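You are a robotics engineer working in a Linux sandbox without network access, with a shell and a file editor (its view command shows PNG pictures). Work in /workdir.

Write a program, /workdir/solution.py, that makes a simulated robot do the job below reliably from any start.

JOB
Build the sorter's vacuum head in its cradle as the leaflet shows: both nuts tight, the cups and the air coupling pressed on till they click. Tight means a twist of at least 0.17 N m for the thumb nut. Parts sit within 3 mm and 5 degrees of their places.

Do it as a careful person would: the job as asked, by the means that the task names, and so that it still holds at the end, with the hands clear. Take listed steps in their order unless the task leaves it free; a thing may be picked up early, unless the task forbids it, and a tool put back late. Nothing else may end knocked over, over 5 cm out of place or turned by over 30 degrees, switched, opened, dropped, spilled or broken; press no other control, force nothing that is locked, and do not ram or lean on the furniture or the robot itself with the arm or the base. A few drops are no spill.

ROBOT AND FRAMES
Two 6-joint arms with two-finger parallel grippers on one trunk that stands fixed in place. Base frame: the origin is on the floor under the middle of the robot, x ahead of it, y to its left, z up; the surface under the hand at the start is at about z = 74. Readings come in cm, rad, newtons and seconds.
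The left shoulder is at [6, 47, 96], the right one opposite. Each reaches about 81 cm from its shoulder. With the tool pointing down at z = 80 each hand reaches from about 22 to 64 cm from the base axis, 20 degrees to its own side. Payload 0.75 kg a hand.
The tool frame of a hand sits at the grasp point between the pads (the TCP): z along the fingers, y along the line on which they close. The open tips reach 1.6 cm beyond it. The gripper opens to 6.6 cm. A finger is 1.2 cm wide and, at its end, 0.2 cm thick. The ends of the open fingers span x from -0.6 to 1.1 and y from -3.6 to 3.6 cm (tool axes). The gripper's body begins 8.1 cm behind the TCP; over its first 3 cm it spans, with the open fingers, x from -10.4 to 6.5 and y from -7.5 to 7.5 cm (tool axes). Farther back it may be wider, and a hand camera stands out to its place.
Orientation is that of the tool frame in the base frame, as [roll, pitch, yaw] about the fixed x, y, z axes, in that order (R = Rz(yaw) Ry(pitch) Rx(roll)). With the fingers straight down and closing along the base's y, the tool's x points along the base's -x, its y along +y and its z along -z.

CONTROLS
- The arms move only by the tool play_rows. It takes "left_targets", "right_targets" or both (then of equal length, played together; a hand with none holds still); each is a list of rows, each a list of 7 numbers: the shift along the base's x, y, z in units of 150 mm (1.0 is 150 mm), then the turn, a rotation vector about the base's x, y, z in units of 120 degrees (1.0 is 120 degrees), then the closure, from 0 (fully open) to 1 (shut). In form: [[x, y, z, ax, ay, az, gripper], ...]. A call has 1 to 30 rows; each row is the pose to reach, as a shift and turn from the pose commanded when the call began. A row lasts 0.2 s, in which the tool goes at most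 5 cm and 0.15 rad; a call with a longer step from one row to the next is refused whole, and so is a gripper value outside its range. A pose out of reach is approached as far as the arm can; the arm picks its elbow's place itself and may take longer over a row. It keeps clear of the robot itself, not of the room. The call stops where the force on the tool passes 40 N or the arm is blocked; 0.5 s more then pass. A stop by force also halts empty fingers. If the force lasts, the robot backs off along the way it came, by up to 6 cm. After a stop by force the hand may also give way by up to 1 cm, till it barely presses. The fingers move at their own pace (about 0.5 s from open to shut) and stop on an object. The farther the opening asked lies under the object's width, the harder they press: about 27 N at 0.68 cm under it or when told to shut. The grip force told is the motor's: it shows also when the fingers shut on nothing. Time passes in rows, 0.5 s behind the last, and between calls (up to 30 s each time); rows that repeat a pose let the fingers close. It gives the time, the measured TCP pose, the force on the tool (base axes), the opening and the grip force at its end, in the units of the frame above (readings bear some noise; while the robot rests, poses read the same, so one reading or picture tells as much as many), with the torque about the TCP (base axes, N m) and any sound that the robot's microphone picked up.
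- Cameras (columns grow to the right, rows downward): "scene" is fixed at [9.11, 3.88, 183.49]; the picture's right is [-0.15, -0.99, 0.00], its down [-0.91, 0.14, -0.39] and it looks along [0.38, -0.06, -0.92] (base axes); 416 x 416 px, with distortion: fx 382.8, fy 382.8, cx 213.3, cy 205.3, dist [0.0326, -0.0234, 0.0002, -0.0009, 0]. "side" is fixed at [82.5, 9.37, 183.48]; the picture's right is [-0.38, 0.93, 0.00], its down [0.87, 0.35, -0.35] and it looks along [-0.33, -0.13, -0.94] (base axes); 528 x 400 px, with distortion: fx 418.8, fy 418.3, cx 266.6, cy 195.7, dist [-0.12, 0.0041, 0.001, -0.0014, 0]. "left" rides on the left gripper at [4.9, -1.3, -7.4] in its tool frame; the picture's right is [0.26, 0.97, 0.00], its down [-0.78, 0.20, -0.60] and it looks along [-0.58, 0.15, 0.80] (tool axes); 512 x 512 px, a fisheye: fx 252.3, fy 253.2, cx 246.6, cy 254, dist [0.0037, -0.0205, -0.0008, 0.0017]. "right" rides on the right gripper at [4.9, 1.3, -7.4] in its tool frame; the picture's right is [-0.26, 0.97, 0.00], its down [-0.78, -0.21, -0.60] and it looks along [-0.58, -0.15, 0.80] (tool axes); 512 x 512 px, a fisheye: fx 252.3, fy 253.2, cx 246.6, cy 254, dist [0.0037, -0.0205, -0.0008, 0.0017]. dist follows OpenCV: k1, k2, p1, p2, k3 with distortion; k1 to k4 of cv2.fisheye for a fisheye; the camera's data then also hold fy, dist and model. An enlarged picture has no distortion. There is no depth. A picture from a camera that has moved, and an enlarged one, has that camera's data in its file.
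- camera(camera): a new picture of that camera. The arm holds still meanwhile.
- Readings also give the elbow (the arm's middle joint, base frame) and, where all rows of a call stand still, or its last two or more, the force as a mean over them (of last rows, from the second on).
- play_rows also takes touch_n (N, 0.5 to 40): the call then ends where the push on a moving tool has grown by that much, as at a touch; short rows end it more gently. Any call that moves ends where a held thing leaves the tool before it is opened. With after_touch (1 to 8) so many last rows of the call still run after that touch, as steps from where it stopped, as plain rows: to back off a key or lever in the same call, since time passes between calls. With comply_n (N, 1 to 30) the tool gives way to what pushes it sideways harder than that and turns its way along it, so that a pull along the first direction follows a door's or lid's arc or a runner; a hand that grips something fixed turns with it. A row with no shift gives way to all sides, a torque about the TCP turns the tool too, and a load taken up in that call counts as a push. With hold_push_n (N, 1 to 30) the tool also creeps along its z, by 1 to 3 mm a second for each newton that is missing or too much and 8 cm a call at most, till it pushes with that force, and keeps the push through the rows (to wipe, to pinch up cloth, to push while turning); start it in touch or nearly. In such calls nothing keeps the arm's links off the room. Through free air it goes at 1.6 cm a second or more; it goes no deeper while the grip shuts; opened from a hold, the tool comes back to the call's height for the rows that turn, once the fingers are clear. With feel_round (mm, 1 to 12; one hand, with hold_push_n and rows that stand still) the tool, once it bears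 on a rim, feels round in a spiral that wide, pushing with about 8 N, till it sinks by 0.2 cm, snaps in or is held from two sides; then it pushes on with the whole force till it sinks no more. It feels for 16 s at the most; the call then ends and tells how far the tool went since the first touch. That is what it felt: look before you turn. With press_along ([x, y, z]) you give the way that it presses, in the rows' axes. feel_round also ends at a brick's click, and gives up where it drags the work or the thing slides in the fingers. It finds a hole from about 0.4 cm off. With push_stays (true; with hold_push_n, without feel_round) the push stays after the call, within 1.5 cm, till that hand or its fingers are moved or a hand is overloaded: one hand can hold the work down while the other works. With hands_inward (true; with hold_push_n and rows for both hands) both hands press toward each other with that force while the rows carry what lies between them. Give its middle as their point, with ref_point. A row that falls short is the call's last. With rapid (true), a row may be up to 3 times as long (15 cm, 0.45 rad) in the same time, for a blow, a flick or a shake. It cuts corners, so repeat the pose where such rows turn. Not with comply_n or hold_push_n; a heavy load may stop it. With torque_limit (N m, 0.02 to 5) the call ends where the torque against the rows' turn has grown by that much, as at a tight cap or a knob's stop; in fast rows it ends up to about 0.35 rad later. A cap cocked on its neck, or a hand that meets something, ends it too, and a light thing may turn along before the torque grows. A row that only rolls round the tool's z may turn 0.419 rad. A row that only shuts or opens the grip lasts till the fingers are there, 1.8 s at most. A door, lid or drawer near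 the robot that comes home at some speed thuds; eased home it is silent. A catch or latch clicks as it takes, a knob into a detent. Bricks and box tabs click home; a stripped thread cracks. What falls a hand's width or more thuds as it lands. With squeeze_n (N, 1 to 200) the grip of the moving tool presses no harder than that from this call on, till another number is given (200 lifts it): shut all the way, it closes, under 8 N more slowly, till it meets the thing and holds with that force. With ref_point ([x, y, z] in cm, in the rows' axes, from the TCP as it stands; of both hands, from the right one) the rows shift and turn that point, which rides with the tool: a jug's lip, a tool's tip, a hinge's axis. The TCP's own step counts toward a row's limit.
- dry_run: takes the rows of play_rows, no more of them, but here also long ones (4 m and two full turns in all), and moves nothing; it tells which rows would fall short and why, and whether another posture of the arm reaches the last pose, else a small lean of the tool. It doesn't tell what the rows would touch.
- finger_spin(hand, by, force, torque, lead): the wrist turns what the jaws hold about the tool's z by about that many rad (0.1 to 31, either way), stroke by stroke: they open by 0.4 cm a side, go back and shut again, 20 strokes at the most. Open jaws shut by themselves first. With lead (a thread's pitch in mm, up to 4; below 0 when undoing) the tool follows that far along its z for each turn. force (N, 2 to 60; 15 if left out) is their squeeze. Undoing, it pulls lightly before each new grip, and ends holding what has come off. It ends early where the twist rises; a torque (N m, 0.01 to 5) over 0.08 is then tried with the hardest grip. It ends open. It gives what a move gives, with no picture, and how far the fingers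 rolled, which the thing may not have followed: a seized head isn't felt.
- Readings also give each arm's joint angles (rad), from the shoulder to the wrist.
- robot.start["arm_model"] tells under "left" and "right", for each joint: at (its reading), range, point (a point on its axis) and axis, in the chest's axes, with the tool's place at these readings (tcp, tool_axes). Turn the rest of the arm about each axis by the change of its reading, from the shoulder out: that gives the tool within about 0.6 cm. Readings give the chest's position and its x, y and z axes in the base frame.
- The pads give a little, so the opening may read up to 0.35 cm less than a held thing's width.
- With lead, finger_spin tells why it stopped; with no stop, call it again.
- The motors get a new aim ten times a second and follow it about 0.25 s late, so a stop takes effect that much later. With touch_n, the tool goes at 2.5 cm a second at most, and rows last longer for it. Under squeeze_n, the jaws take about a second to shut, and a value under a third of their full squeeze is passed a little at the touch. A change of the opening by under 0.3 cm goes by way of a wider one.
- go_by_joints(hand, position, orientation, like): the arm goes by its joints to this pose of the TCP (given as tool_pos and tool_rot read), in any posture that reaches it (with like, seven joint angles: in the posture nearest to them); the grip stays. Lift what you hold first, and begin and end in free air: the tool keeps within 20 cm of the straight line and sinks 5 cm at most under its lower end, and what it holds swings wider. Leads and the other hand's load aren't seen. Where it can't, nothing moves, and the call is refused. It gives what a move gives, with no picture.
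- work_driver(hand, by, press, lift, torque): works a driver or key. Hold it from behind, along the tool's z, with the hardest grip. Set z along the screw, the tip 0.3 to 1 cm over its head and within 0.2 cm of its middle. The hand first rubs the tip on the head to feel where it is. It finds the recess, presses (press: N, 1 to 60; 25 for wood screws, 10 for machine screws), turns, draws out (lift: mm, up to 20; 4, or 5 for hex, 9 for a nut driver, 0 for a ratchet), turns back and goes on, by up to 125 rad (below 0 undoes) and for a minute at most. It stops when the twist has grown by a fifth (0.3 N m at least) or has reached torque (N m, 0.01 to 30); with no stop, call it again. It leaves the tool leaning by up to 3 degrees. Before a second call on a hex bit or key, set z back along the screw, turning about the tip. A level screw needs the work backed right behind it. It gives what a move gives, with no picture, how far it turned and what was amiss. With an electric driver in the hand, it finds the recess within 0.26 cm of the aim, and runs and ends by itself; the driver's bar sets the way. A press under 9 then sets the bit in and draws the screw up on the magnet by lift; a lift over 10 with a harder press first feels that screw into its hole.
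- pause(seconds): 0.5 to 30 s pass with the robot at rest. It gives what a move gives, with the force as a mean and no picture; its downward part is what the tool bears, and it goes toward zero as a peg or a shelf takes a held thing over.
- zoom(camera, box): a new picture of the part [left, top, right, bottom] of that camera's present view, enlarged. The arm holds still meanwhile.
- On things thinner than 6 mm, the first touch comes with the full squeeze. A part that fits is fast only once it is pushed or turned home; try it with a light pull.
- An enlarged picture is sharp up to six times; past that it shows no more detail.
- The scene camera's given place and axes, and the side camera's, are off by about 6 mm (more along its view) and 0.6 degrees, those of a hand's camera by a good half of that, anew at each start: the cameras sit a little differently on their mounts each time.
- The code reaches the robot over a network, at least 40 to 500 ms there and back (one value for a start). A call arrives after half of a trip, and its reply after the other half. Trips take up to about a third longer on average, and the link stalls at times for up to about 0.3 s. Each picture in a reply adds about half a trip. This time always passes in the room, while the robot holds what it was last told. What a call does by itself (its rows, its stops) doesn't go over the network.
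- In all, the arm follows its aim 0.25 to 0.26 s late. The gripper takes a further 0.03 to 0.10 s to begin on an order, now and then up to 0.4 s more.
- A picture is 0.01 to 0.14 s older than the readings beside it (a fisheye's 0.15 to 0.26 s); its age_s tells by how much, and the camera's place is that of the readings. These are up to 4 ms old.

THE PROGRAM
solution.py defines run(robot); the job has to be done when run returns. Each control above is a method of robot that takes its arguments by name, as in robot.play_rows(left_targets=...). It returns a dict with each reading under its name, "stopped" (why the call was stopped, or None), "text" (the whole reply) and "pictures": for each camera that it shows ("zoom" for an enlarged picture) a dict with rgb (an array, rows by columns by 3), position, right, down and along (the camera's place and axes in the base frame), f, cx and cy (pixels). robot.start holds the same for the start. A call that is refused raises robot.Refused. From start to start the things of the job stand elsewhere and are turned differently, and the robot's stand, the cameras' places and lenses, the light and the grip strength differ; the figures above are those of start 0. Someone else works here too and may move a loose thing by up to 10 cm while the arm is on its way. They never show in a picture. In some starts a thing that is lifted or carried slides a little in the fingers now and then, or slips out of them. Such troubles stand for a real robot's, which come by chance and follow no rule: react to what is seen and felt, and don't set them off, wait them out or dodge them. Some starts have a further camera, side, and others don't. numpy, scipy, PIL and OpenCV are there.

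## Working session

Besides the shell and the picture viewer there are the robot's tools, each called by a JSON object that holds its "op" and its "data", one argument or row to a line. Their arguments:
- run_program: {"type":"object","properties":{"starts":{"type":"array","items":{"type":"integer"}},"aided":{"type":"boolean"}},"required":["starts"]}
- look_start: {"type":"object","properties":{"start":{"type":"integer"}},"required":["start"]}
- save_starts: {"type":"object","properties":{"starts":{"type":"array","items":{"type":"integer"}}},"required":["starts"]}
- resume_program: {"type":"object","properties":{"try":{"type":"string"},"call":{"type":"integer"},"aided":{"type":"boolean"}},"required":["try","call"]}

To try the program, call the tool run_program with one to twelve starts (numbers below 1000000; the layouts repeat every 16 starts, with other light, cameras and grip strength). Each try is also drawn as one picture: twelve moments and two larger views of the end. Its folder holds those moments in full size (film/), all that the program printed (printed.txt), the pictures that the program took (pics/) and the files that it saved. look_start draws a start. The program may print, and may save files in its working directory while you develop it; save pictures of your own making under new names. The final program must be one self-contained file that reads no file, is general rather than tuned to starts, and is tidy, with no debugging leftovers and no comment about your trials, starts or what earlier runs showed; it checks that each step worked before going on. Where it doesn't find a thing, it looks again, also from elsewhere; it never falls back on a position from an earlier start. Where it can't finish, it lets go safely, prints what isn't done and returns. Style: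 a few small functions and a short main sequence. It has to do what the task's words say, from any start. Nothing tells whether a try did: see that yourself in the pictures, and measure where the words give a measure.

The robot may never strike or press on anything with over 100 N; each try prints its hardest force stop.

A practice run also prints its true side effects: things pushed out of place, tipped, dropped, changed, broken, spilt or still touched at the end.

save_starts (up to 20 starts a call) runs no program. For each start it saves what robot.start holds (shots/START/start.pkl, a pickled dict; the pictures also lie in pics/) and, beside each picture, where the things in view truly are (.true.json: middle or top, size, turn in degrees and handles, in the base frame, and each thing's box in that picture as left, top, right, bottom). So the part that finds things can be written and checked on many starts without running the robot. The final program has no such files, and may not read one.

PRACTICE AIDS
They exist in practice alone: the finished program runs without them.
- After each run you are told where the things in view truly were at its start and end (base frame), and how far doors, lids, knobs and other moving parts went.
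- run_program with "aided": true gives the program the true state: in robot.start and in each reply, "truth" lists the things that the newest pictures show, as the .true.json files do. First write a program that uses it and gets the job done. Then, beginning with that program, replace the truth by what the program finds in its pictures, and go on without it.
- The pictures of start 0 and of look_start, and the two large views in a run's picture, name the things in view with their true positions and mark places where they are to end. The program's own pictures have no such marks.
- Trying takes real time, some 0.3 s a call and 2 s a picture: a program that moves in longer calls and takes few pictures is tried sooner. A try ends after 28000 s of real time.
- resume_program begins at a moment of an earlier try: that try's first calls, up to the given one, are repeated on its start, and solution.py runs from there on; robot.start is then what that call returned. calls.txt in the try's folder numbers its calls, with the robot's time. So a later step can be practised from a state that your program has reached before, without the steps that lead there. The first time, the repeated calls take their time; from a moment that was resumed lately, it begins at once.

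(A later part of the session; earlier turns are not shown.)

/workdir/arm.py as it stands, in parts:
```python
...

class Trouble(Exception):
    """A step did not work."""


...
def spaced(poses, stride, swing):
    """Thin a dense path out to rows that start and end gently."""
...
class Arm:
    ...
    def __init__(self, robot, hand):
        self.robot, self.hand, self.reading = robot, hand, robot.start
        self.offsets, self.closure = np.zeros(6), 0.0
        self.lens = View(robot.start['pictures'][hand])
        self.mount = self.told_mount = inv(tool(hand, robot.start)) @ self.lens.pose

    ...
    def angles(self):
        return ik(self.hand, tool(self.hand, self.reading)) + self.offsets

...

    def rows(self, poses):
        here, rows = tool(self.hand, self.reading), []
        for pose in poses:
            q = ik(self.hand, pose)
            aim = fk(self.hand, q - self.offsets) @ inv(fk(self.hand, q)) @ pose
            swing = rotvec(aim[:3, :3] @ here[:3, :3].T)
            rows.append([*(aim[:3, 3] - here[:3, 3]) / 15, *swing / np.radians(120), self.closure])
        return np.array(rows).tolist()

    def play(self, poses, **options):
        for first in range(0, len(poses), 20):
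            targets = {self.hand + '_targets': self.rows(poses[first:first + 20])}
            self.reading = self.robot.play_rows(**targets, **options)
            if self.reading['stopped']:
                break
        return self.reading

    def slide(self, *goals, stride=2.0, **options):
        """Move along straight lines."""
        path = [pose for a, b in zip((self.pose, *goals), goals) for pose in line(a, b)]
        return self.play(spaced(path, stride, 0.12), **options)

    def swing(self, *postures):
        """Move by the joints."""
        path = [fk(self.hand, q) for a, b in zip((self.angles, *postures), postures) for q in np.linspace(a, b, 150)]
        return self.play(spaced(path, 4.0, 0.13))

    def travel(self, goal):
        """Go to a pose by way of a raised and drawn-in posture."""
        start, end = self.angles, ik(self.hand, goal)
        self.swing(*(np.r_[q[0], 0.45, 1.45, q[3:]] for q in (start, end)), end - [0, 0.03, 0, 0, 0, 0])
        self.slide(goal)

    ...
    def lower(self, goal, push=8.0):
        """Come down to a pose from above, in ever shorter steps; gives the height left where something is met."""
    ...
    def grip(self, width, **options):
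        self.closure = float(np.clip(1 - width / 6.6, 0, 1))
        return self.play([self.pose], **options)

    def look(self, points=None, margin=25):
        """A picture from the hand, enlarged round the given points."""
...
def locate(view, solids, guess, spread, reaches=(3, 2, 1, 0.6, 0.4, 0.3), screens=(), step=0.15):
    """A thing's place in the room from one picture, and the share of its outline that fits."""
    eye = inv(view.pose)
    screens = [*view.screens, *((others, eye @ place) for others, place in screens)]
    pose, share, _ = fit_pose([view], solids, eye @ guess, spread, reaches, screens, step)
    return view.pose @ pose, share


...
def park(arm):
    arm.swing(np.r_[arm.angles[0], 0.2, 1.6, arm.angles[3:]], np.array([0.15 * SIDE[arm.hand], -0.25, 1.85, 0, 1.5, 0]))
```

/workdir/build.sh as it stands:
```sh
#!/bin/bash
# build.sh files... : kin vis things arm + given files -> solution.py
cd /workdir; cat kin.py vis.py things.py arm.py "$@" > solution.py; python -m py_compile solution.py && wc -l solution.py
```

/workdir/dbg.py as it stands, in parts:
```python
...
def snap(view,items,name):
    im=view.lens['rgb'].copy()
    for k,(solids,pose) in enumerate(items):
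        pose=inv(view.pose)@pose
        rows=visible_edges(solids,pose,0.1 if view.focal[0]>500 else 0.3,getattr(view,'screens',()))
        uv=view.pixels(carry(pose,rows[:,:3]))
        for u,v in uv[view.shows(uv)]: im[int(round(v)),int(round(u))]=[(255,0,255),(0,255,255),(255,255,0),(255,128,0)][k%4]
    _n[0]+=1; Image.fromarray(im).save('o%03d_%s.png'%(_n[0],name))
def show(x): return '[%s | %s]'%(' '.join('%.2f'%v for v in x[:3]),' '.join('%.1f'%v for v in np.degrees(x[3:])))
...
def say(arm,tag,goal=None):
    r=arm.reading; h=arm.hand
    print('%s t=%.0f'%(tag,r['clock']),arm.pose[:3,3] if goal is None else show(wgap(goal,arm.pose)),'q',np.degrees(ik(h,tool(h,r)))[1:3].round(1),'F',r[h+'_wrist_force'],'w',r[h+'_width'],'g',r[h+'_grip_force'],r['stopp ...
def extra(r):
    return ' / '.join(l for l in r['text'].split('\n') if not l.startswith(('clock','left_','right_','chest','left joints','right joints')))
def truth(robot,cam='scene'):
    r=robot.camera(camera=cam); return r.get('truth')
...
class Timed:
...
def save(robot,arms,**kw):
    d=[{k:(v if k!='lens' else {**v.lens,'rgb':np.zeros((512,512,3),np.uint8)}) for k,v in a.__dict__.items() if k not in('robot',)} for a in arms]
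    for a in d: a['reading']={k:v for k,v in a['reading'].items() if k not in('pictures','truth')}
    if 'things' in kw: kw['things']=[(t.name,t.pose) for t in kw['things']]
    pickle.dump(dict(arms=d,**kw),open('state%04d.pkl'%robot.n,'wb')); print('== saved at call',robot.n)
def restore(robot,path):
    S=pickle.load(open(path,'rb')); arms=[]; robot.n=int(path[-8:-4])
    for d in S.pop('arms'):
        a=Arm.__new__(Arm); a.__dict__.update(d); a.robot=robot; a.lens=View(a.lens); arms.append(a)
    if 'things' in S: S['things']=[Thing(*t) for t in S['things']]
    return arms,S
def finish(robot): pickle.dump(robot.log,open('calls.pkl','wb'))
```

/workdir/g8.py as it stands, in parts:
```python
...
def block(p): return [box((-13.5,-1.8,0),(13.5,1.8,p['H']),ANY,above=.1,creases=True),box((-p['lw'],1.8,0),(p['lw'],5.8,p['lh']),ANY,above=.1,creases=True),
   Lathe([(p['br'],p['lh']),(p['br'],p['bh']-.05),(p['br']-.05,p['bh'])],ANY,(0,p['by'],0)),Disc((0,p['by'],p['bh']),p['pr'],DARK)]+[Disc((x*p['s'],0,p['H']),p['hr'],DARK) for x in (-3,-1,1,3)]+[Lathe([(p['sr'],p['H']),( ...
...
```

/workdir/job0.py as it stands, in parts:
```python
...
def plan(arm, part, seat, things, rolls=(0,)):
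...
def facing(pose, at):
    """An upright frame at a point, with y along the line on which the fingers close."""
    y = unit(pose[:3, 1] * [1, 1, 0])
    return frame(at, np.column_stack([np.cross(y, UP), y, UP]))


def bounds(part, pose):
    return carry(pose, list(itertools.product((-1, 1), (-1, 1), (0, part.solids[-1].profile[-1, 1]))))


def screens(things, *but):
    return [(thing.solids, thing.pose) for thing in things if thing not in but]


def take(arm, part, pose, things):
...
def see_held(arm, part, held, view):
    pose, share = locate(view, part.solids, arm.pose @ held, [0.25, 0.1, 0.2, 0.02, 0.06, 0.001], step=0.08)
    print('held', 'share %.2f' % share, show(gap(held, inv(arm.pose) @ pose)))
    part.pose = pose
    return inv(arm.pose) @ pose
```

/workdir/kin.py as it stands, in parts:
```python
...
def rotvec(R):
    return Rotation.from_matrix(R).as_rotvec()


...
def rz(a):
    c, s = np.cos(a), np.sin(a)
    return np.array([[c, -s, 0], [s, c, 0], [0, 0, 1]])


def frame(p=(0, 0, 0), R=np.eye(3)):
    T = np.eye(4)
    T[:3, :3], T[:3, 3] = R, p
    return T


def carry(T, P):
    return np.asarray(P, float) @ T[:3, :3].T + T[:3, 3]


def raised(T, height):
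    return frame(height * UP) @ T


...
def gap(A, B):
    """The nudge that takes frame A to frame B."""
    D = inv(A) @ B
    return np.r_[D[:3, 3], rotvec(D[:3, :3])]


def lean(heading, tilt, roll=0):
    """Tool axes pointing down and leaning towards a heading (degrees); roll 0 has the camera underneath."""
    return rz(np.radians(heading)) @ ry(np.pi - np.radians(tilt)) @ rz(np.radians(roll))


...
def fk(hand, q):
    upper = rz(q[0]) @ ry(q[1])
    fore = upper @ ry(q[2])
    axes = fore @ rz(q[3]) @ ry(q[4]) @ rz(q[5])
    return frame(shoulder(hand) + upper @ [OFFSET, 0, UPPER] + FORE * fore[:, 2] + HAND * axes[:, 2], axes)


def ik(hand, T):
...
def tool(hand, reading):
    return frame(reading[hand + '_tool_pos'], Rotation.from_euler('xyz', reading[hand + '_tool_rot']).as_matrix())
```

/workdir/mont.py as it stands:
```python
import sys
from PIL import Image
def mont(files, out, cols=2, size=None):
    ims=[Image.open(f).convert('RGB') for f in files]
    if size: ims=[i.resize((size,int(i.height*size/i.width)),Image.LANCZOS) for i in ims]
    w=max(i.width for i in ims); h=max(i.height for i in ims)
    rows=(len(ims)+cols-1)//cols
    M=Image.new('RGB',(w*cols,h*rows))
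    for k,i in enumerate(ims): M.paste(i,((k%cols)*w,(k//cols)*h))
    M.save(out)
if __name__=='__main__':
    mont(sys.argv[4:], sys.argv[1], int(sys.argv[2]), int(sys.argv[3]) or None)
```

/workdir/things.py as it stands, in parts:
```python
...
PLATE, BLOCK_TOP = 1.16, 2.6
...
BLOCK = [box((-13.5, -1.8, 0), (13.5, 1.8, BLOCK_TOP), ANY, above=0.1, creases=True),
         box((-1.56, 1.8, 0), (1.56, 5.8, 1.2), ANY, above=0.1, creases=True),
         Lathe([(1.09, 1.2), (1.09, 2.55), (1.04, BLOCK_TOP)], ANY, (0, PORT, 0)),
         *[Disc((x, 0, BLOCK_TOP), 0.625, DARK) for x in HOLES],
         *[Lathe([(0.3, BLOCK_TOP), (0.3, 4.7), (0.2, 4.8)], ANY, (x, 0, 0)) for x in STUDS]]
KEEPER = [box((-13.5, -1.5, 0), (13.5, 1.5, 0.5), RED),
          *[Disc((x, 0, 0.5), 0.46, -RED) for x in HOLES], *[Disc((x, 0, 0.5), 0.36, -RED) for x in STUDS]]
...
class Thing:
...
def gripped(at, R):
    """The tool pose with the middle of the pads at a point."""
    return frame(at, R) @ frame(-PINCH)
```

```bash
cd /workdir && python - <<'E'
s=open('/workdir/arm.py').read()
a=s.index('    def rows(self'); b=s.index('    def slide(self')
s=s[:a]+'''    def rows(self, poses):
        """Rows from the pose now read. Where the shoulder reverses, they first take up its friction."""
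        here, rows = tool(self.hand, self.reading), []
        was_rising, last = self.rising, self.angles[1]
        for pose in poses:
            q = ik(self.hand, pose)
            if abs(q[1] - last) > 0.005:
                self.rising, last = bool(q[1] < last), q[1]
            slack = [0, SLACK * (was_rising - self.rising), 0, 0, 0, 0]
            aim = fk(self.hand, q - self.offsets + slack) @ inv(fk(self.hand, q)) @ pose
            swing = rotvec(aim[:3, :3] @ here[:3, :3].T)
            rows.append([*(aim[:3, 3] - here[:3, 3]) / 15, *swing / np.radians(120), self.closure])
        return np.array(rows).tolist()

    def play(self, poses, **options):
        for first in range(0, len(poses), 20):
            targets = {self.hand + '_targets': self.rows(poses[first:first + 20])}
            self.reading = self.robot.play_rows(**targets, **options)
            if self.reading['stopped']:
                break
        return self.reading

'''+s[b:]
s=s.replace("self.offsets, self.closure = np.zeros(6), 0.0","self.offsets, self.closure, self.rising = np.zeros(6), 0.0, False")
s=s.replace("class Trouble","SLACK = 0.024\n\n\nclass Trouble")
s=s.replace("spaced(path, 4.0, 0.13)","spaced(path, 3.0, 0.115)").replace("spaced(path, stride, 0.12)","spaced(path, stride, 0.115)")
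open('/workdir/arm.py','w').write(s)
s=open('/workdir/dbg.py').read()
s=s.replace("a.__dict__.update(d);","a.rising=False; a.__dict__.update(d);").replace("r['stopped'] or '',extra(r)","extra(r)").replace("'right joints')))","'right joints','stops so far'))).replace('; the commanded pose is now the measured one','').replace('the right tool went since the first touch','went').replace('the left tool went since the first touch','went')")
open('/workdir/dbg.py','w').write(s)
E
cat > x5.py <<'E'
def insert(arm,part,held,G,block,at,depth,things,push=10):
    seat=block.pose@frame(at)
    arm.travel(raised(G,depth+3.5)); arm.lower(raised(G,depth+1)); say(arm,'hover',raised(G,depth+1))
    view=arm.look(np.vstack([bounds(part,arm.pose@held),bounds(part,seat)]),margin=60)
    held=see_held(arm,part,held,view)
    b,sh=locate(view,BLOCK,block.pose,[.3,.3,.1,.002,.002,.003],screens=screens(things,block,things[0])); print('block %.2f'%sh,show(gap(block.pose,b))); snap(view,[(BLOCK,b),(part.solids,part.pose)],'hover')
    seat=facing(G,carry(b,at)); G=seat@inv(held)
    arm.lower(raised(G,depth+.25)); say(arm,'near',raised(G,depth))
    r=arm.play([arm.pose]*3,hold_push_n=push,feel_round=3,press_along=[0,0,-1]); say(arm,'felt',G)
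    part.pose=seat
    return G,held
def release(arm,part,G):
    arm.grip(part.width+.8); say(arm,'open',G); T=raised(G,6); arm.slide(T); say(arm,'up',T)
def run(robot):
    robot=Timed(robot)
    arms,S=restore(robot,'/workdir/runs/011_start0/state0133.pkl'); left,right=arms; things=S['things']; block=things[1]
    right.rising=True; park(left)
    try:
      G,held=insert(right,things[5],S['held'],S['G'],block,(6.9,0,.8),1.8,things); release(right,things[5],G)
      for part,at,depth in ((things[6],(-6.9,0,.8),1.8),(things[7],(2.3,0,.8),1.8)):
        merit,T,G,tilt=plan(right,part,block.pose@frame(at),things); print(part.name,'merit %.2f tilt'%merit,tilt,np.degrees(ik('right',T)).round(),np.degrees(ik('right',G)).round())
        held=take(right,part,T,things); say(right,'lifted',raised(T,5))
        G,held=insert(right,part,held,G,block,at,depth,things); release(right,part,G)
      park(right)
      print([(t['name'],t['centre'],t['tilt']) for t in truth(robot,'side') if 'stem' in t['name']])
      keeper=Thing('keeper',frame((63.2,33.1,75.6),rz(-np.pi/2))); things.append(keeper)
      grasp=gripped((-7.5,0,.3),lean(0,33,180)); T=keeper.pose@grasp; left.closure=1-4.2/6.6
      left.travel(raised(T,5)); v=left.look(); keeper.pose,sh=locate(v,KEEPER,keeper.pose,[1,1,.2,.005,.005,.05]); print(sh,keeper.at)
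      T=keeper.pose@grasp; left.lower(T); say(left,'down',T); left.grip(0); held=inv(grasp)
      left.slide(raised(T,4)); say(left,'lifted',raised(T,4))
      G=raised(block.pose,BLOCK_TOP)@grasp
      left.slide(frame((-4,0,10))@T,frame((-4,0,9))@G,raised(G,7.5)); left.lower(raised(G,5)); say(left,'hover',raised(G,5))
      save(robot,arms,things=things,held=held)
      v=left.look(); keeper.pose,sh=locate(v,KEEPER,left.pose@held,[.3,.2,.2,.05,.05,.02]); print('keeper',sh,show(gap(held,inv(left.pose)@keeper.pose))); held=inv(left.pose)@keeper.pose
      b,sh=locate(v,BLOCK,block.pose,[.3,.3,.1,.002,.002,.005],screens=screens(things,block,things[0])); print('block %.2f'%sh,show(gap(block.pose,b))); snap(v,[(KEEPER,keeper.pose),(BLOCK,b)],'hover')
      G=raised(b,BLOCK_TOP)@inv(held)
      left.lower(raised(G,4.25)); say(left,'near',raised(G,4))
      v=left.look(); k,sh=locate(v,KEEPER,left.pose@held,[.3,.2,.2,.05,.05,.02]); print('keeper',sh,show(gap(raised(b,2.6),k))); snap(v,[(KEEPER,k)],'near')
      left.play([left.pose]*3,hold_push_n=6,feel_round=3,press_along=[0,0,-1]); say(left,'felt',G)
      v=left.look(); k,sh=locate(v,KEEPER,left.pose@held,[.3,.2,.3,.05,.1,.02],(6,4,3,2,1,.5)); print('keeper',sh,show(gap(raised(b,2.6),k))); snap(v,[(KEEPER,k)],'felt')
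      left.lower(raised(G,.4)); say(left,'low',G)
      v=left.look(); k,sh=locate(v,KEEPER,left.pose@held,[.3,.2,.3,.05,.1,.02],(6,4,3,2,1,.5)); print('keeper',sh,show(gap(raised(b,2.6),k))); snap(v,[(KEEPER,k)],'low')
      release(left,keeper,G); keeper.pose=raised(block.pose,2.6)
      v=left.look(); k,sh=locate(v,KEEPER,raised(b,2.6),[.3,.2,.3,.05,.1,.02],(6,4,3,2,1,.5)); print('keeper',sh,show(gap(raised(b,2.6),k))); snap(v,[(KEEPER,k)],'after')
      save(robot,arms,things=things)
    finally: finish(robot)
E
./build.sh dbg.py job0.py x5.py
```

```text
762 solution.py
```

{"op": "resume_program", "data": {
  "try": "runs/011_start0",
  "call": 133,
  "aided": true
}}

```text
start 0: the program ran to its end; ended at 394 s after 88 calls; force stops 1, the hardest at 40 N; side effects: none; picture: runs/012_start0/film.png
truly, at the start (base frame, cm): manifold block middle [41.1, 28.8, 76.4], turned -159.0 degrees; brass stem middle [63.0, -23.0, 77.3], turned -90.0 degrees; brass stem middle [63.0, -27.5, 77.3], turned -90.0 degrees; brass stem middle [63.0, -32.0, 77.3], turned -90.0 degrees; brass stem middle [63.0, -36.5, 77.3], turned -90.0 degrees; keeper plate middle [63.0, 33.0, 75.8], turned -90.0 degrees; suction cup middle [48.9, -31.8, 75.3], turned -180.0 degrees; suction cup middle [42.6, -8.8, 75.3], turned -57.0 degrees; suction cup middle [68.4, -46.1, 75.3], turned 12.0 degrees; suction cup middle [57.4, -23.7, 75.3], turned 107.0 degrees; thumb nut middle [72.1, -34.2, 75.1], turned 6.0 degrees; thumb nut middle [50.8, 10.0, 75.1], turned 170.0 degrees; air coupling middle [43.0, -30.0, 76.1], turned 42.0 degrees
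truly, at the end (base frame, cm): manifold block middle [59.0, 0.0, 77.6], turned -90.0 degrees; brass stem middle [57.0, 2.3, 78.9], turned -35.0 degrees; brass stem middle [57.0, -6.9, 78.9], turned -48.0 degrees; brass stem middle [57.0, 6.9, 78.9], turned -38.0 degrees; brass stem middle [57.0, -2.3, 78.9], turned -88.0 degrees; keeper plate middle [57.0, 0.0, 78.0], turned -90.0 degrees; suction cup middle [48.9, -31.8, 75.3], turned -180.0 degrees; suction cup middle [42.6, -8.8, 75.3], turned -57.0 degrees; suction cup middle [68.4, -46.1, 75.3], turned 12.0 degrees; suction cup middle [57.4, -23.7, 75.3], turned 107.0 degrees; thumb nut middle [72.1, -34.2, 75.1], turned 6.0 degrees; thumb nut middle [50.8, 10.0, 75.1], turned 170.0 degrees; air coupling middle [61.4, 0.0, 78.8], turned 98.0 degrees; leaflet middle [84.3, 0.7, 87.3], turned -81.0 degrees
merit 0.84 tilt 30 [11. 41. 87. -0. 22.  0.] [ 46.  65.  34. -20.  57.  42.]
take stem share 0.87 [0.21 -0.08 0.01 | -0.0 -0.0 -0.0]
down t=323 [-0.10 0.03 -0.06 | 0.1 0.4 0.3] q [41.  86.3] F [-3.8, 0.1, 1.8] w 2.38 g 0.0 
shut t=324 [-0.07 0.05 -0.07 | 0.3 0.1 0.2] q [41.  86.5] F [1.1, -0.6, 2.6] w 0.68 g 27.0 
lifted t=325 [0.00 -0.03 -0.62 | -0.2 0.9 0.1] q [36.2 85.3] F [0.7, 1.2, -5.3] w 0.68 g 26.5 
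hover t=336 [-0.03 0.01 0.06 | -0.1 0.2 -0.1] q [63.6 32.1] F [-0.6, -1.8, 1.9] w 0.68 g 27.0 
held share 0.94 [0.11 0.03 -0.01 | -0.2 -2.1 -0.0]
block 0.91 [0.01 -0.05 0.06 | 0.1 0.0 0.0]
near t=338 [-0.30 0.09 -0.05 | -0.1 -0.2 0.3] q [65.2 30.5] F [-10.0, -10.8, 1.1] w 0.68 g 26.6 
felt t=341 [0.19 0.12 -0.07 | 0.7 -0.9 0.3] q [66.8 31. ] F [8.5, 7.9, 4.1] w 0.68 g 27.1 went: [0.28, -0.07, -1.79] / stopped in row 3 (right hand): it sank and bears again, or is held from two sides
open t=343 [0.17 0.09 -0.27 | 0.7 -0.8 0.4] q [66.8 31.3] F [6.2, 6.8, -0.9] w 1.57 g 0.0 
up t=345 [0.15 -0.05 -0.07 | 0.0 -0.1 -0.6] q [67.6 17.7] F [-3.7, -2.9, -0.9] w 1.57 g 0.1 
[('brass stem', [57.0, 2.3, 78.9], 0), ('brass stem', [57.0, -6.9, 78.9], 0), ('brass stem', [57.0, 7.0, 78.9], 0), ('brass stem', [57.1, -2.2, 78.9], 0)]
0.8984375 [63.3  33.15 75.48]
down t=363 [0.01 0.05 -0.14 | 0.1 0.4 0.0] q [64.3 45.9] F [-11.0, -1.0, 3.5] w 4.17 g 0.1 
lifted t=365 [0.13 0.05 -0.52 | -0.0 -0.0 0.3] q [60.4 46.6] F [7.0, 0.2, -4.4] w 2.94 g 27.9 
hover t=374 [-0.21 0.15 0.02 | -0.1 0.1 0.3] q [57.9 44.1] F [15.0, -7.6, -2.7] w 2.94 g 27.2 
== saved at call 204
keeper 0.9619883040935673 [0.03 -0.01 0.03 | 0.0 -0.3 -0.5]
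block 0.84 [-0.21 0.13 -0.05 | -0.0 -0.0 0.0]
near t=376 [-0.08 -0.03 0.05 | 0.2 0.1 0.1] q [59.2 43.4] F [-10.6, 6.4, 1.1] w 2.94 g 26.0 
keeper 0.9795918367346939 [0.01 -0.10 4.10 | -0.0 0.0 0.0]
felt t=382 [0.14 -0.13 0.53 | -0.2 -0.2 -0.4] q [63.  42.9] F [-1.7, 0.6, 2.9] w 2.92 g 27.1 went: [0.0, -0.02, -1.36] / stopped in row 3 (left hand): it sank and bears again, or is held from two sides
keeper 0.8328530259365994 [0.12 0.09 0.54 | 0.1 0.7 -0.2]
low t=390 [0.07 -0.08 0.52 | -0.3 -0.4 -0.1] q [62.3 44.3] F [6.3, -1.6, 8.4] w 2.94 g 27.3 
keeper 0.8452722063037249 [0.06 0.05 0.55 | 0.4 0.5 0.0]
open t=392 [0.24 0.03 0.53 | -0.5 -0.3 0.5] q [62.3 44.2] F [-3.9, 2.2, 6.3] w 3.85 g 0.1 
up t=394 [-0.21 0.18 -1.36 | 0.8 0.4 0.0] q [58.5 43.3] F [3.0, -1.6, -3.1] w 3.84 g 0.1 
keeper 0.8489361702127659 [0.01 -0.04 0.06 | -0.4 -0.4 0.2]
== saved at call 221
```

```bash
cd /workdir; head -c 2800 runs/012*/printed.txt | cut -c1-250;  P=runs/012_start0; python mont.py pics/a.png 4 480 $P/o002* $P/o003* $P/o005* $P/o00[6-9]* $P/o01*
```

```text
hover t=233 [-0.02 -0.13 -0.37 | -0.0 0.2 -0.0] q [60.2 36.6] F [3.6, 2.9, 2.3] w 0.66 g 26.8 
held share 0.97 [-0.07 -0.11 -0.01 | 0.9 1.1 -0.0]
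block 0.95 [-0.05 0.03 0.08 | 0.1 0.0 -0.1]
near t=234 [0.11 -0.24 -0.01 | 0.1 0.5 0.1] q [59.9 38.7] F [13.5, 10.8, -3.1] w 0.66 g 27.5 
felt t=254 [0.17 0.15 -0.29 | 1.6 -2.5 0.2] q [58.8 45.5] F [8.7, 4.3, 8.7] w 0.68 g 26.7 went: [-0.11, 0.02, -0.25]
open t=256 [0.10 0.11 -0.23 | 1.3 -2.2 0.2] q [58.9 45.1] F [-7.4, -6.3, 0.6] w 1.57 g 0.0 
up t=258 [-1.25 0.06 -3.31 | -1.5 2.3 -0.4] q [58.9 38.3] F [0.5, 0.7, -3.3] w 1.57 g 0.1 
stem merit -0.25 tilt 54 [ 26.  45.  94. -97.  32. 125.] [ 49.  66.  45. -33.  19.  40.]
take stem share 0.84 [0.24 0.04 0.01 | 0.0 -0.0 -0.0]
down t=271 [-0.10 -0.18 -0.18 | -0.2 0.4 -0.1] q [44.9 93.3] F [-0.4, -2.0, 1.6] w 2.38 g 0.0 
shut t=272 [-0.14 0.07 -0.17 | -0.3 0.2 -0.0] q [45.  93.2] F [-0.5, -0.9, 3.0] w 0.68 g 26.6 
lifted t=274 [0.24 -0.22 -0.20 | -0.1 0.0 -0.1] q [38.3 94.1] F [6.0, 2.8, -4.1] w 0.68 g 26.6 
hover t=285 [-0.06 -0.06 -0.21 | -0.1 0.4 -0.1] q [62.6 45.8] F [-5.5, -7.2, 2.0] w 0.68 g 27.0 
held share 0.98 [0.23 -0.23 -0.04 | 0.1 -0.7 -0.0]
block 0.88 [-0.04 -0.03 0.05 | 0.0 0.0 -0.1]
near t=288 [-0.05 -0.02 0.09 | -0.5 0.2 0.1] q [63.5 44.8] F [-7.5, -8.7, 1.6] w 0.68 g 27.0 
felt t=307 [0.19 0.11 -0.25 | 1.3 -1.9 1.2] q [65.6 46.4] F [-4.6, -7.8, 13.9] w 0.68 g 26.9 went: [0.03, 0.04, -0.17]
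open t=308 [-0.27 0.25 -1.04 | 1.0 -1.0 1.0] q [66.3 46.3] F [-3.3, -4.8, 8.8] w 1.57 g 0.3 
up t=310 [-0.67 -0.38 -2.37 | -1.7 1.5 -0.8] q [60.5 46.5] F [0.5, 1.7, -3.5] w 1.57 g 0.1 
stem merit 0.84 tilt 30 [11. 41. 87. -0. 22.  0.] [ 46.  65.  34. -20.  57.  42.]
take stem share 0.87 [0.21 -0.08 0.01 | -0.0 -0.0 -0.0]
down t=323 [-0.10 0.03 -0.06 | 0.1 0.4 0.3] q [41.  86.3] F [-3.8, 0.1, 1.8] w 2.38 g 0.0 
shut t=324 [-0.07 0.05 -0.07 | 0.3 0.1 0.2] q [41.  86.5] F [1.1, -0.6, 2.6] w 0.68 g 27.0 
lifted t=325 [0.00 -0.03 -0.62 | -0.2 0.9 0.1] q [36.2 85.3] F [0.7, 1.2, -5.3] w 0.68 g 26.5 
hover t=336 [-0.03 0.01 0.06 | -0.1 0.2 -0.1] q [63.6 32.1] F [-0.6, -1.8, 1.9] w 0.68 g 27.0 
held share 0.94 [0.11 0.03 -0.01 | -0.2 -2.1 -0.0]
block 0.91 [0.01 -0.05 0.06 | 0.1 0.0 0.0]
near t=338 [-0.30 0.09 -0.05 | -0.1 -0.2 0.3] q [65.2 30.5] F [-10.0, -10.8, 1.1] w 0.68 g 26.6 
felt t=341 [0.19 0.12 -0.07 | 0.7 -0.9 0.3] q [66.8 31. ] F [8.5, 7.9, 4.1] w 0.68 g 27.1 went: [0.28, -0.07, -1.79] / stopped in row 3 (right hand): it sank and bears again, or is held from two sides
open t=343 [0.17 0.09 -0.27 | 0.7 -0.8 0.4] q [66.8 31.3] F [6.2, 6.8, -0.9] w 1.57 g 0.0 
up t=345 [0.15 -0.05 -0.07 | 0.0 -0.1 -0.6] q [67.6 17.7] F [-3.7, -2.9, -0.9] w 1.57 g 0.1 
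[('brass stem', [57.0, 2.3, 78.9], 0), ('brass stem', [57.0, -6.9, 78.9], 0), ('brass stem', [57.0, 7.0, 78.9
```

View /workdir/pics/a.png

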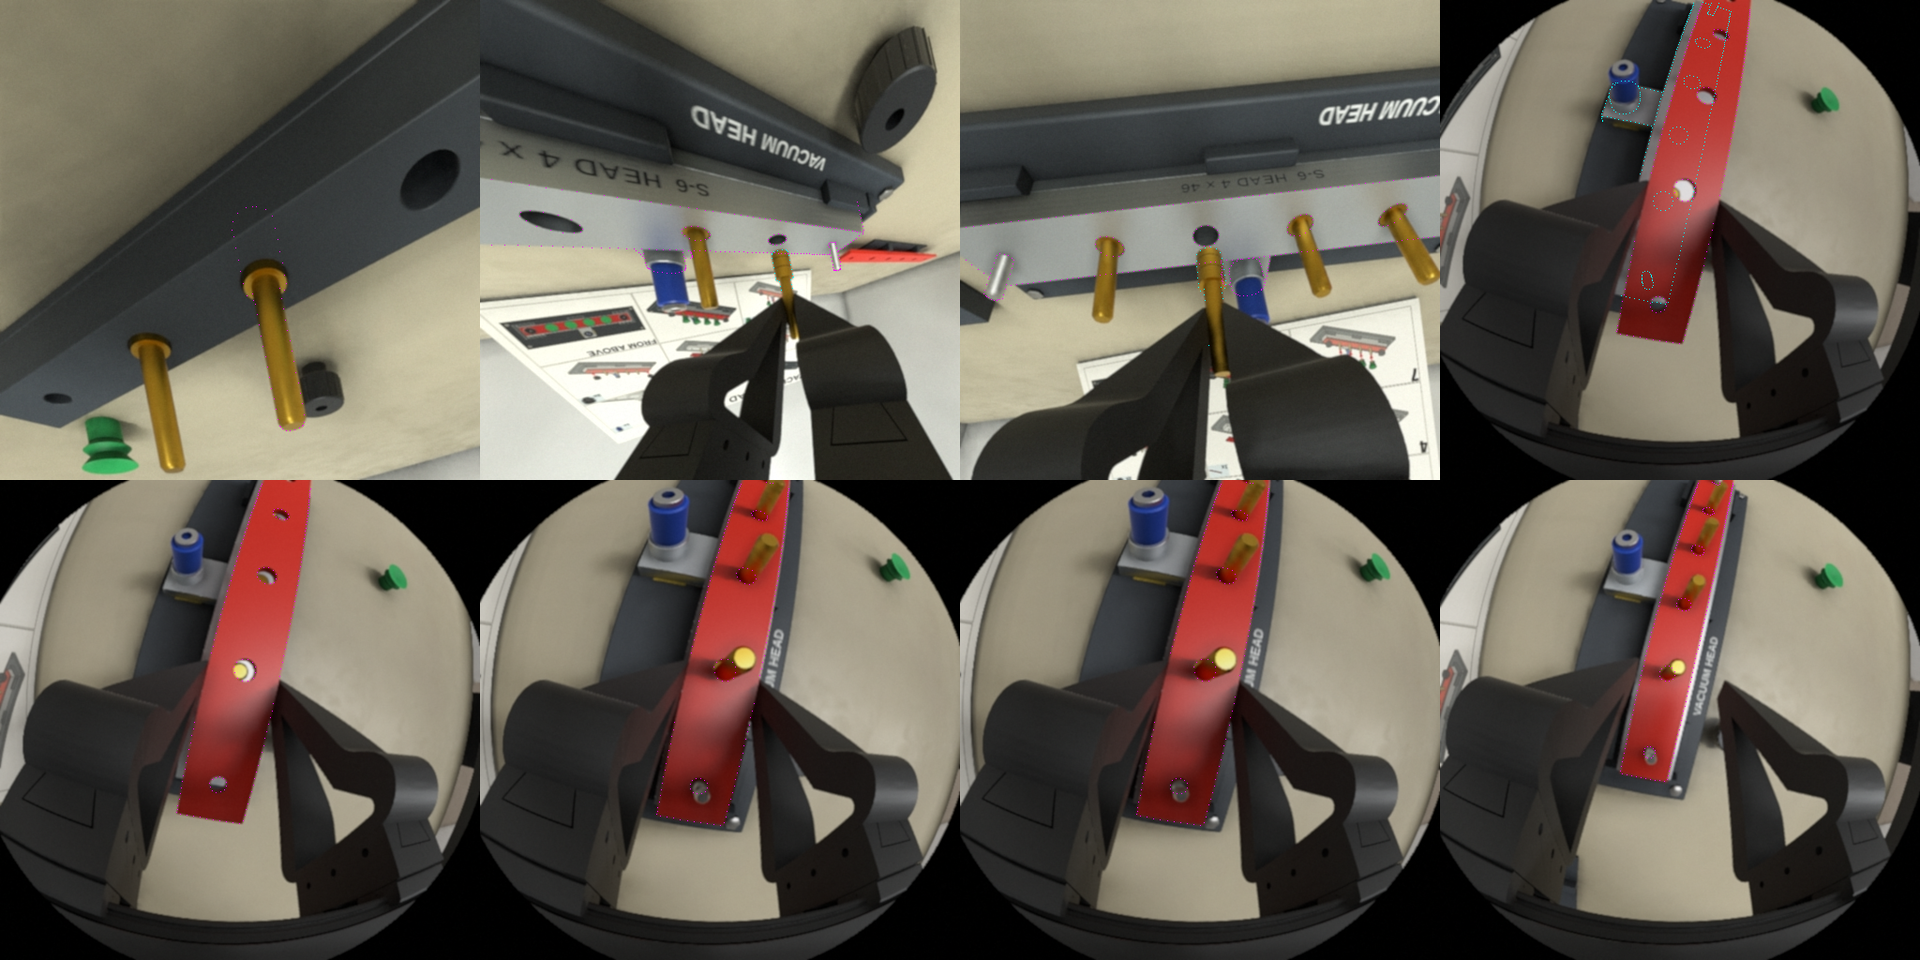

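```bash
cd /workdir && sed -n '1,/^def run/p' x5.py | head -n -1 > x6.py && cat >> x6.py <<'E'
def check(arm,part,seat,name):
    v=arm.look(np.vstack([bounds(part,raised(seat,2)),bounds(part,seat)]),margin=30)
    best=max((locate(v,part.solids,raised(seat,z),[.2,.2,.3,.05,.05,.001],(1.5,1,.6,.4,.3),step=.08) for z in np.arange(0,2.2,.3)),key=lambda f:f[1])
    print(name,'%.2f'%best[1],show(gap(seat,best[0]))); snap(v,[(part.solids,best[0])],name); return best[0]
def run(robot):
    robot=Timed(robot)
    arms,S=restore(robot,'/workdir/runs/012_start0/state0221.pkl'); left,right=arms; things=S['things']; block=things[1]
    try:
      part=things[12]; at=(-11.8,0,3.1); depth=1.7
      merit,T,G,tilt=plan(left,part,block.pose@frame(at),things); print(part.name,'merit %.2f tilt'%merit,tilt,np.degrees(ik('left',T)).round(),np.degrees(ik('left',G)).round())
      held=take(left,part,T,things); say(left,'lifted',raised(T,5))
      G,held=insert(left,part,held,G,block,at,depth,things,8); seat=part.pose
      check(left,part,seat,'nut')
      save(robot,arms,things=things,held=held,G=G)
      for i in range(4):
        left.reading=r=robot.finger_spin(hand='left',by=8,force=15,lead=1.0,torque=.22); say(left,'spun',G)
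        check(left,part,seat,'nut')
        print([(t['name'],t['centre'],t['tilt'],t['yaw']) for t in truth(robot,'side') if 'nut' in t['name']])
      left.closure=1-left.width/6.6; release(left,part,G); park(left)
      part=things[8]; at=(6.9,0,5.6); depth=1.0
      merit,T,G,tilt=plan(right,part,block.pose@frame(at),things); print(part.name,'merit %.2f tilt'%merit,tilt,np.degrees(ik('right',T)).round(),np.degrees(ik('right',G)).round())
      held=take(right,part,T,things); say(right,'lifted',raised(T,5))
      G,held=insert(right,part,held,G,block,at,depth,things,14); seat=part.pose
      check(right,part,raised(seat,-.5),'cup'); release(right,part,G); check(right,part,raised(seat,-.5),'cup')
      save(robot,arms,things=things)
    finally: finish(robot)
E
./build.sh dbg.py job0.py x6.py
```

```text
755 solution.py
```

{"op": "resume_program", "data": {
  "try": "runs/012_start0",
  "call": 221,
  "aided": true
}}

```text
start 0: the program ran to its end; ended at 598 s after 61 calls; force stops 0; side effects: none; picture: runs/013_start0/film.png
truly, at the start (base frame, cm): manifold block middle [41.1, 28.8, 76.4], turned -159.0 degrees; brass stem middle [63.0, -23.0, 77.3], turned -90.0 degrees; brass stem middle [63.0, -27.5, 77.3], turned -90.0 degrees; brass stem middle [63.0, -32.0, 77.3], turned -90.0 degrees; brass stem middle [63.0, -36.5, 77.3], turned -90.0 degrees; keeper plate middle [63.0, 33.0, 75.8], turned -90.0 degrees; suction cup middle [48.9, -31.8, 75.3], turned -180.0 degrees; suction cup middle [42.6, -8.8, 75.3], turned -57.0 degrees; suction cup middle [68.4, -46.1, 75.3], turned 12.0 degrees; suction cup middle [57.4, -23.7, 75.3], turned 107.0 degrees; thumb nut middle [72.1, -34.2, 75.1], turned 6.0 degrees; thumb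 nut middle [50.8, 10.0, 75.1], turned 170.0 degrees; air coupling middle [43.0, -30.0, 76.1], turned 42.0 degrees
truly, at the end (base frame, cm): manifold block middle [59.0, 0.0, 77.6], turned -90.0 degrees; brass stem middle [57.1, 2.3, 78.9], turned -35.0 degrees; brass stem middle [57.0, -6.9, 78.9], turned -49.0 degrees; brass stem middle [57.1, 7.0, 78.9], turned -36.0 degrees; brass stem middle [57.1, -2.2, 78.9], turned -89.0 degrees; keeper plate middle [57.0, 0.1, 78.0], turned -90.0 degrees; suction cup middle [48.9, -31.8, 75.3], turned -180.0 degrees; suction cup middle [57.0, -6.9, 81.9], turned -65.0 degrees; suction cup middle [68.4, -46.1, 75.3], turned 12.0 degrees; suction cup middle [57.4, -23.7, 75.3], turned 107.0 degrees; thumb nut middle [72.1, -34.2, 75.1], turned 6.0 degrees; thumb nut middle [57.1, 11.9, 80.0], turned -8.0 degrees; air coupling middle [61.4, 0.0, 78.8], turned 97.0 degrees; leaflet middle [84.3, 0.7, 87.3], turned -81.0 degrees
 stopped: the arm has no room for the strokes
nut 0.61 [0.01 0.01 0.38 | -1.2 0.9 -0.0]
[('thumb nut', [72.1, -34.2, 75.1], 0, 6.0), ('thumb nut', [57.0, 11.8, 79.9], 0, -31.0)]
spun t=498 [-0.53 0.35 -0.86 | 20.5 -12.5 -177.1] q [62.  37.2] F [-4.9, 1.6, -0.5] w 2.21 g 13.0 fingers rolled: 0.052 / strokes: 3 / stopped: the arm has no room for the strokes
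nut 0.56 [-0.00 -0.04 0.51 | -0.8 -2.1 0.0]
[('thumb nut', [72.1, -34.2, 75.1], 0, 6.0), ('thumb nut', [56.9, 11.8, 80.1], 0, -33.0)]
spun t=532 [-0.88 0.92 0.95 | 16.1 -8.6 -134.6] q [58.9 39.8] F [10.1, -7.1, -0.4] w 6.6 g 0.1 stopped: the force on the tool changed by as much as was asked / fingers rolled: 0.0 / strokes: 0
nut 0.75 [0.11 0.02 0.33 | -2.5 -1.4 0.0]
[('thumb nut', [72.1, -34.2, 75.1], 0, 6.0), ('thumb nut', [57.1, 11.8, 79.9], 0, -34.0)]
spun t=549 [-2.36 0.44 0.37 | 16.1 -8.1 -160.2] q [58.8 41. ] F [6.5, -4.3, -0.2] w 0.0 g 20.6 fingers rolled: 0.0 / strokes: 0 / stopped: the grip shut on nothing
nut 0.57 [0.10 -0.15 0.28 | -2.6 2.7 -0.0]
[('thumb nut', [72.1, -34.2, 75.1], 0, 6.0), ('thumb nut', [57.1, 11.7, 80.0], 0, -8.0)]
open t=551 [-2.36 0.43 0.25 | 16.2 -8.4 -160.2] q [58.7 41.4] F [7.6, -5.7, -0.4] w 3.3 g 0.0 
up t=558 [-0.25 0.09 -1.76 | 1.5 1.2 0.2] q [67.1 17.2] F [5.4, -3.0, -4.4] w 3.3 g 0.0 
cup merit 1.02 tilt 18 [46. 40. 90. -0. 32. -0.] [38. 60. 36. -0. 66.  0.]
take cup share 0.91 [0.07 -0.01 -0.02 | -0.0 -0.0 0.0]
down t=576 [0.00 -0.06 -0.07 | -0.1 0.1 -0.0] q [40.2 89.8] F [-3.0, -2.4, 1.7] w 4.49 g 0.0 
shut t=578 [0.05 -0.03 -0.07 | 0.0 -0.1 -0.2] q [40.2 89.8] F [-0.8, -1.9, 1.5] w 2.52 g 26.9 
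lifted t=579 [-0.11 -0.00 -0.38 | -0.4 0.6 0.3] q [34.9 88.9] F [0.4, 0.9, -4.0] w 2.52 g 26.6 
hover t=589 [0.10 0.07 0.10 | 0.1 -0.2 -0.1] q [59.6 33. ] F [0.4, 0.7, 2.8] w 2.52 g 27.1 
held share 0.73 [0.13 -0.04 -0.01 | 0.6 -0.5 0.0]
block 0.73 [-0.13 0.06 0.10 | 0.0 0.0 -0.1]
near t=591 [-0.12 -0.05 0.28 | 0.0 0.3 -0.1] q [60.2 33.2] F [-8.1, -6.6, 0.6] w 2.52 g 26.8 
felt t=594 [0.32 0.23 -0.39 | 0.7 -1.1 -0.0] q [61.  35.1] F [-3.8, -2.6, 1.4] w 2.52 g 26.8 went: [0.28, 0.18, -0.1] / heard: snap / stopped in row 3 (right hand): it sank and bears again, or is held from two sides
cup 0.76 [0.29 -0.01 0.21 | -0.5 2.3 -0.0]
open t=596 [0.34 0.27 -0.09 | 0.7 -1.1 -0.0] q [61.  34.5] F [-9.8, -8.2, -0.3] w 3.72 g 0.0 
up t=598 [0.12 0.15 0.08 | 0.4 -0.4 -0.2] q [61.8 20.9] F [-8.4, -6.3, -0.2] w 3.72 g 0.0 
cup 0.89 [0.04 -0.04 0.20 | -0.1 -0.4 0.0]
== saved at call 282
```

```bash
cd /workdir; head -c 2200 runs/013*/printed.txt | cut -c1-350;  P=runs/013_start0; python mont.py pics/a.png 4 480 $P/o0*
```

```text
nut merit 0.93 tilt 9 [-41.  56.  57.   7.  61. -45.] [-34.  62.  35.   0.  74.  -0.]
take nut share 0.67 [0.13 0.13 -0.01 | 0.0 -0.0 0.0]
down t=408 [-0.03 0.05 -0.27 | 0.4 0.4 0.1] q [56.4 55.8] F [-6.4, 6.5, 2.2] w 4.14 g 0.0 
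shut t=409 [0.14 -0.10 -0.26 | -0.1 -0.1 -0.2] q [56.4 55.8] F [0.3, -0.1, 3.8] w 2.35 g 26.9 
lifted t=410 [-0.09 0.26 -0.49 | 0.6 0.1 0.3] q [51.5 55.7] F [1.4, -1.5, -4.3] w 2.35 g 27.3 
hover t=420 [0.01 -0.11 0.07 | -0.1 -0.2 -0.0] q [61.1 32. ] F [-12.7, 8.1, 0.1] w 2.35 g 27.0 
held share 0.70 [-0.05 0.07 -0.09 | 0.1 -0.8 0.0]
block 1.00 [-0.15 -0.00 0.09 | 0.0 0.0 0.2]
near t=424 [0.00 0.04 -0.23 | 0.1 0.2 0.0] q [63.7 29.4] F [12.9, -8.9, -0.1] w 2.35 g 26.9 
felt t=443 [0.35 -0.12 0.25 | -1.7 -1.7 -1.3] q [61.8 35.9] F [5.4, -7.4, 12.9] w 2.22 g 27.4 went: [0.18, -0.07, -0.16]
nut 0.67 [0.10 0.08 0.48 | -0.0 2.7 -0.0]
== saved at call 243
spun t=472 [-0.22 0.23 -0.56 | 20.3 -13.7 -173.9] q [62.3 36.2] F [2.5, -0.9, 1.1] w 2.42 g 12.9 fingers rolled: 2.67 / strokes: 5 / stopped: the arm has no room for the strokes
nut 0.61 [0.01 0.01 0.38 | -1.2 0.9 -0.0]
[('thumb nut', [72.1, -34.2, 75.1], 0, 6.0), ('thumb nut', [57.0, 11.8, 79.9], 0, -31.0)]
spun t=498 [-0.53 0.35 -0.86 | 20.5 -12.5 -177.1] q [62.  37.2] F [-4.9, 1.6, -0.5] w 2.21 g 13.0 fingers rolled: 0.052 / strokes: 3 / stopped: the arm has no room for the strokes
nut 0.56 [-0.00 -0.04 0.51 | -0.8 -2.1 0.0]
[('thumb nut', [72.1, -34.2, 75.1], 0, 6.0), ('thumb nut', [56.9, 11.8, 80.1], 0, -33.0)]
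spun t=532 [-0.88 0.92 0.95 | 16.1 -8.6 -134.6] q [58.9 39.8] F [10.1, -7.1, -0.4] w 6.6 g 0.1 stopped: the force on the tool changed by as much as was asked / fingers rolled: 0.0 / strokes: 0
nut 0.75 [0.11 0.02 0.33 | -2.5 -1.4 0.0]
[('thumb nut', [72.1, -34.2, 75.1], 0, 6.0), ('thumb nut', [57.1, 11.8, 79.9], 0, -34.0)]
spun t=549 [-2.36 0.44 0.37 | 16.1 -8.1 -160.2] q [58.8 41. ] F [6.5, -4.3, -0.2] w 0.0 g 20.6 fingers rolled: 0.0 / strokes: 0 / stopped: the grip shut on nothing
nut 0.57 [0.10 -0.15 0.28 | -2.6 2.7 -0.0]
[('thumb nut', [72.1, -34.2, 75.1], 0, 6.0), ('thumb nut', [57.1, 11.7, 80.0], 0, -8.0)]
open t=551 [-2.36 0.43 0.25 | 16.2 -8.4 -160.2] q [58.7 41.4] F [7.6
```

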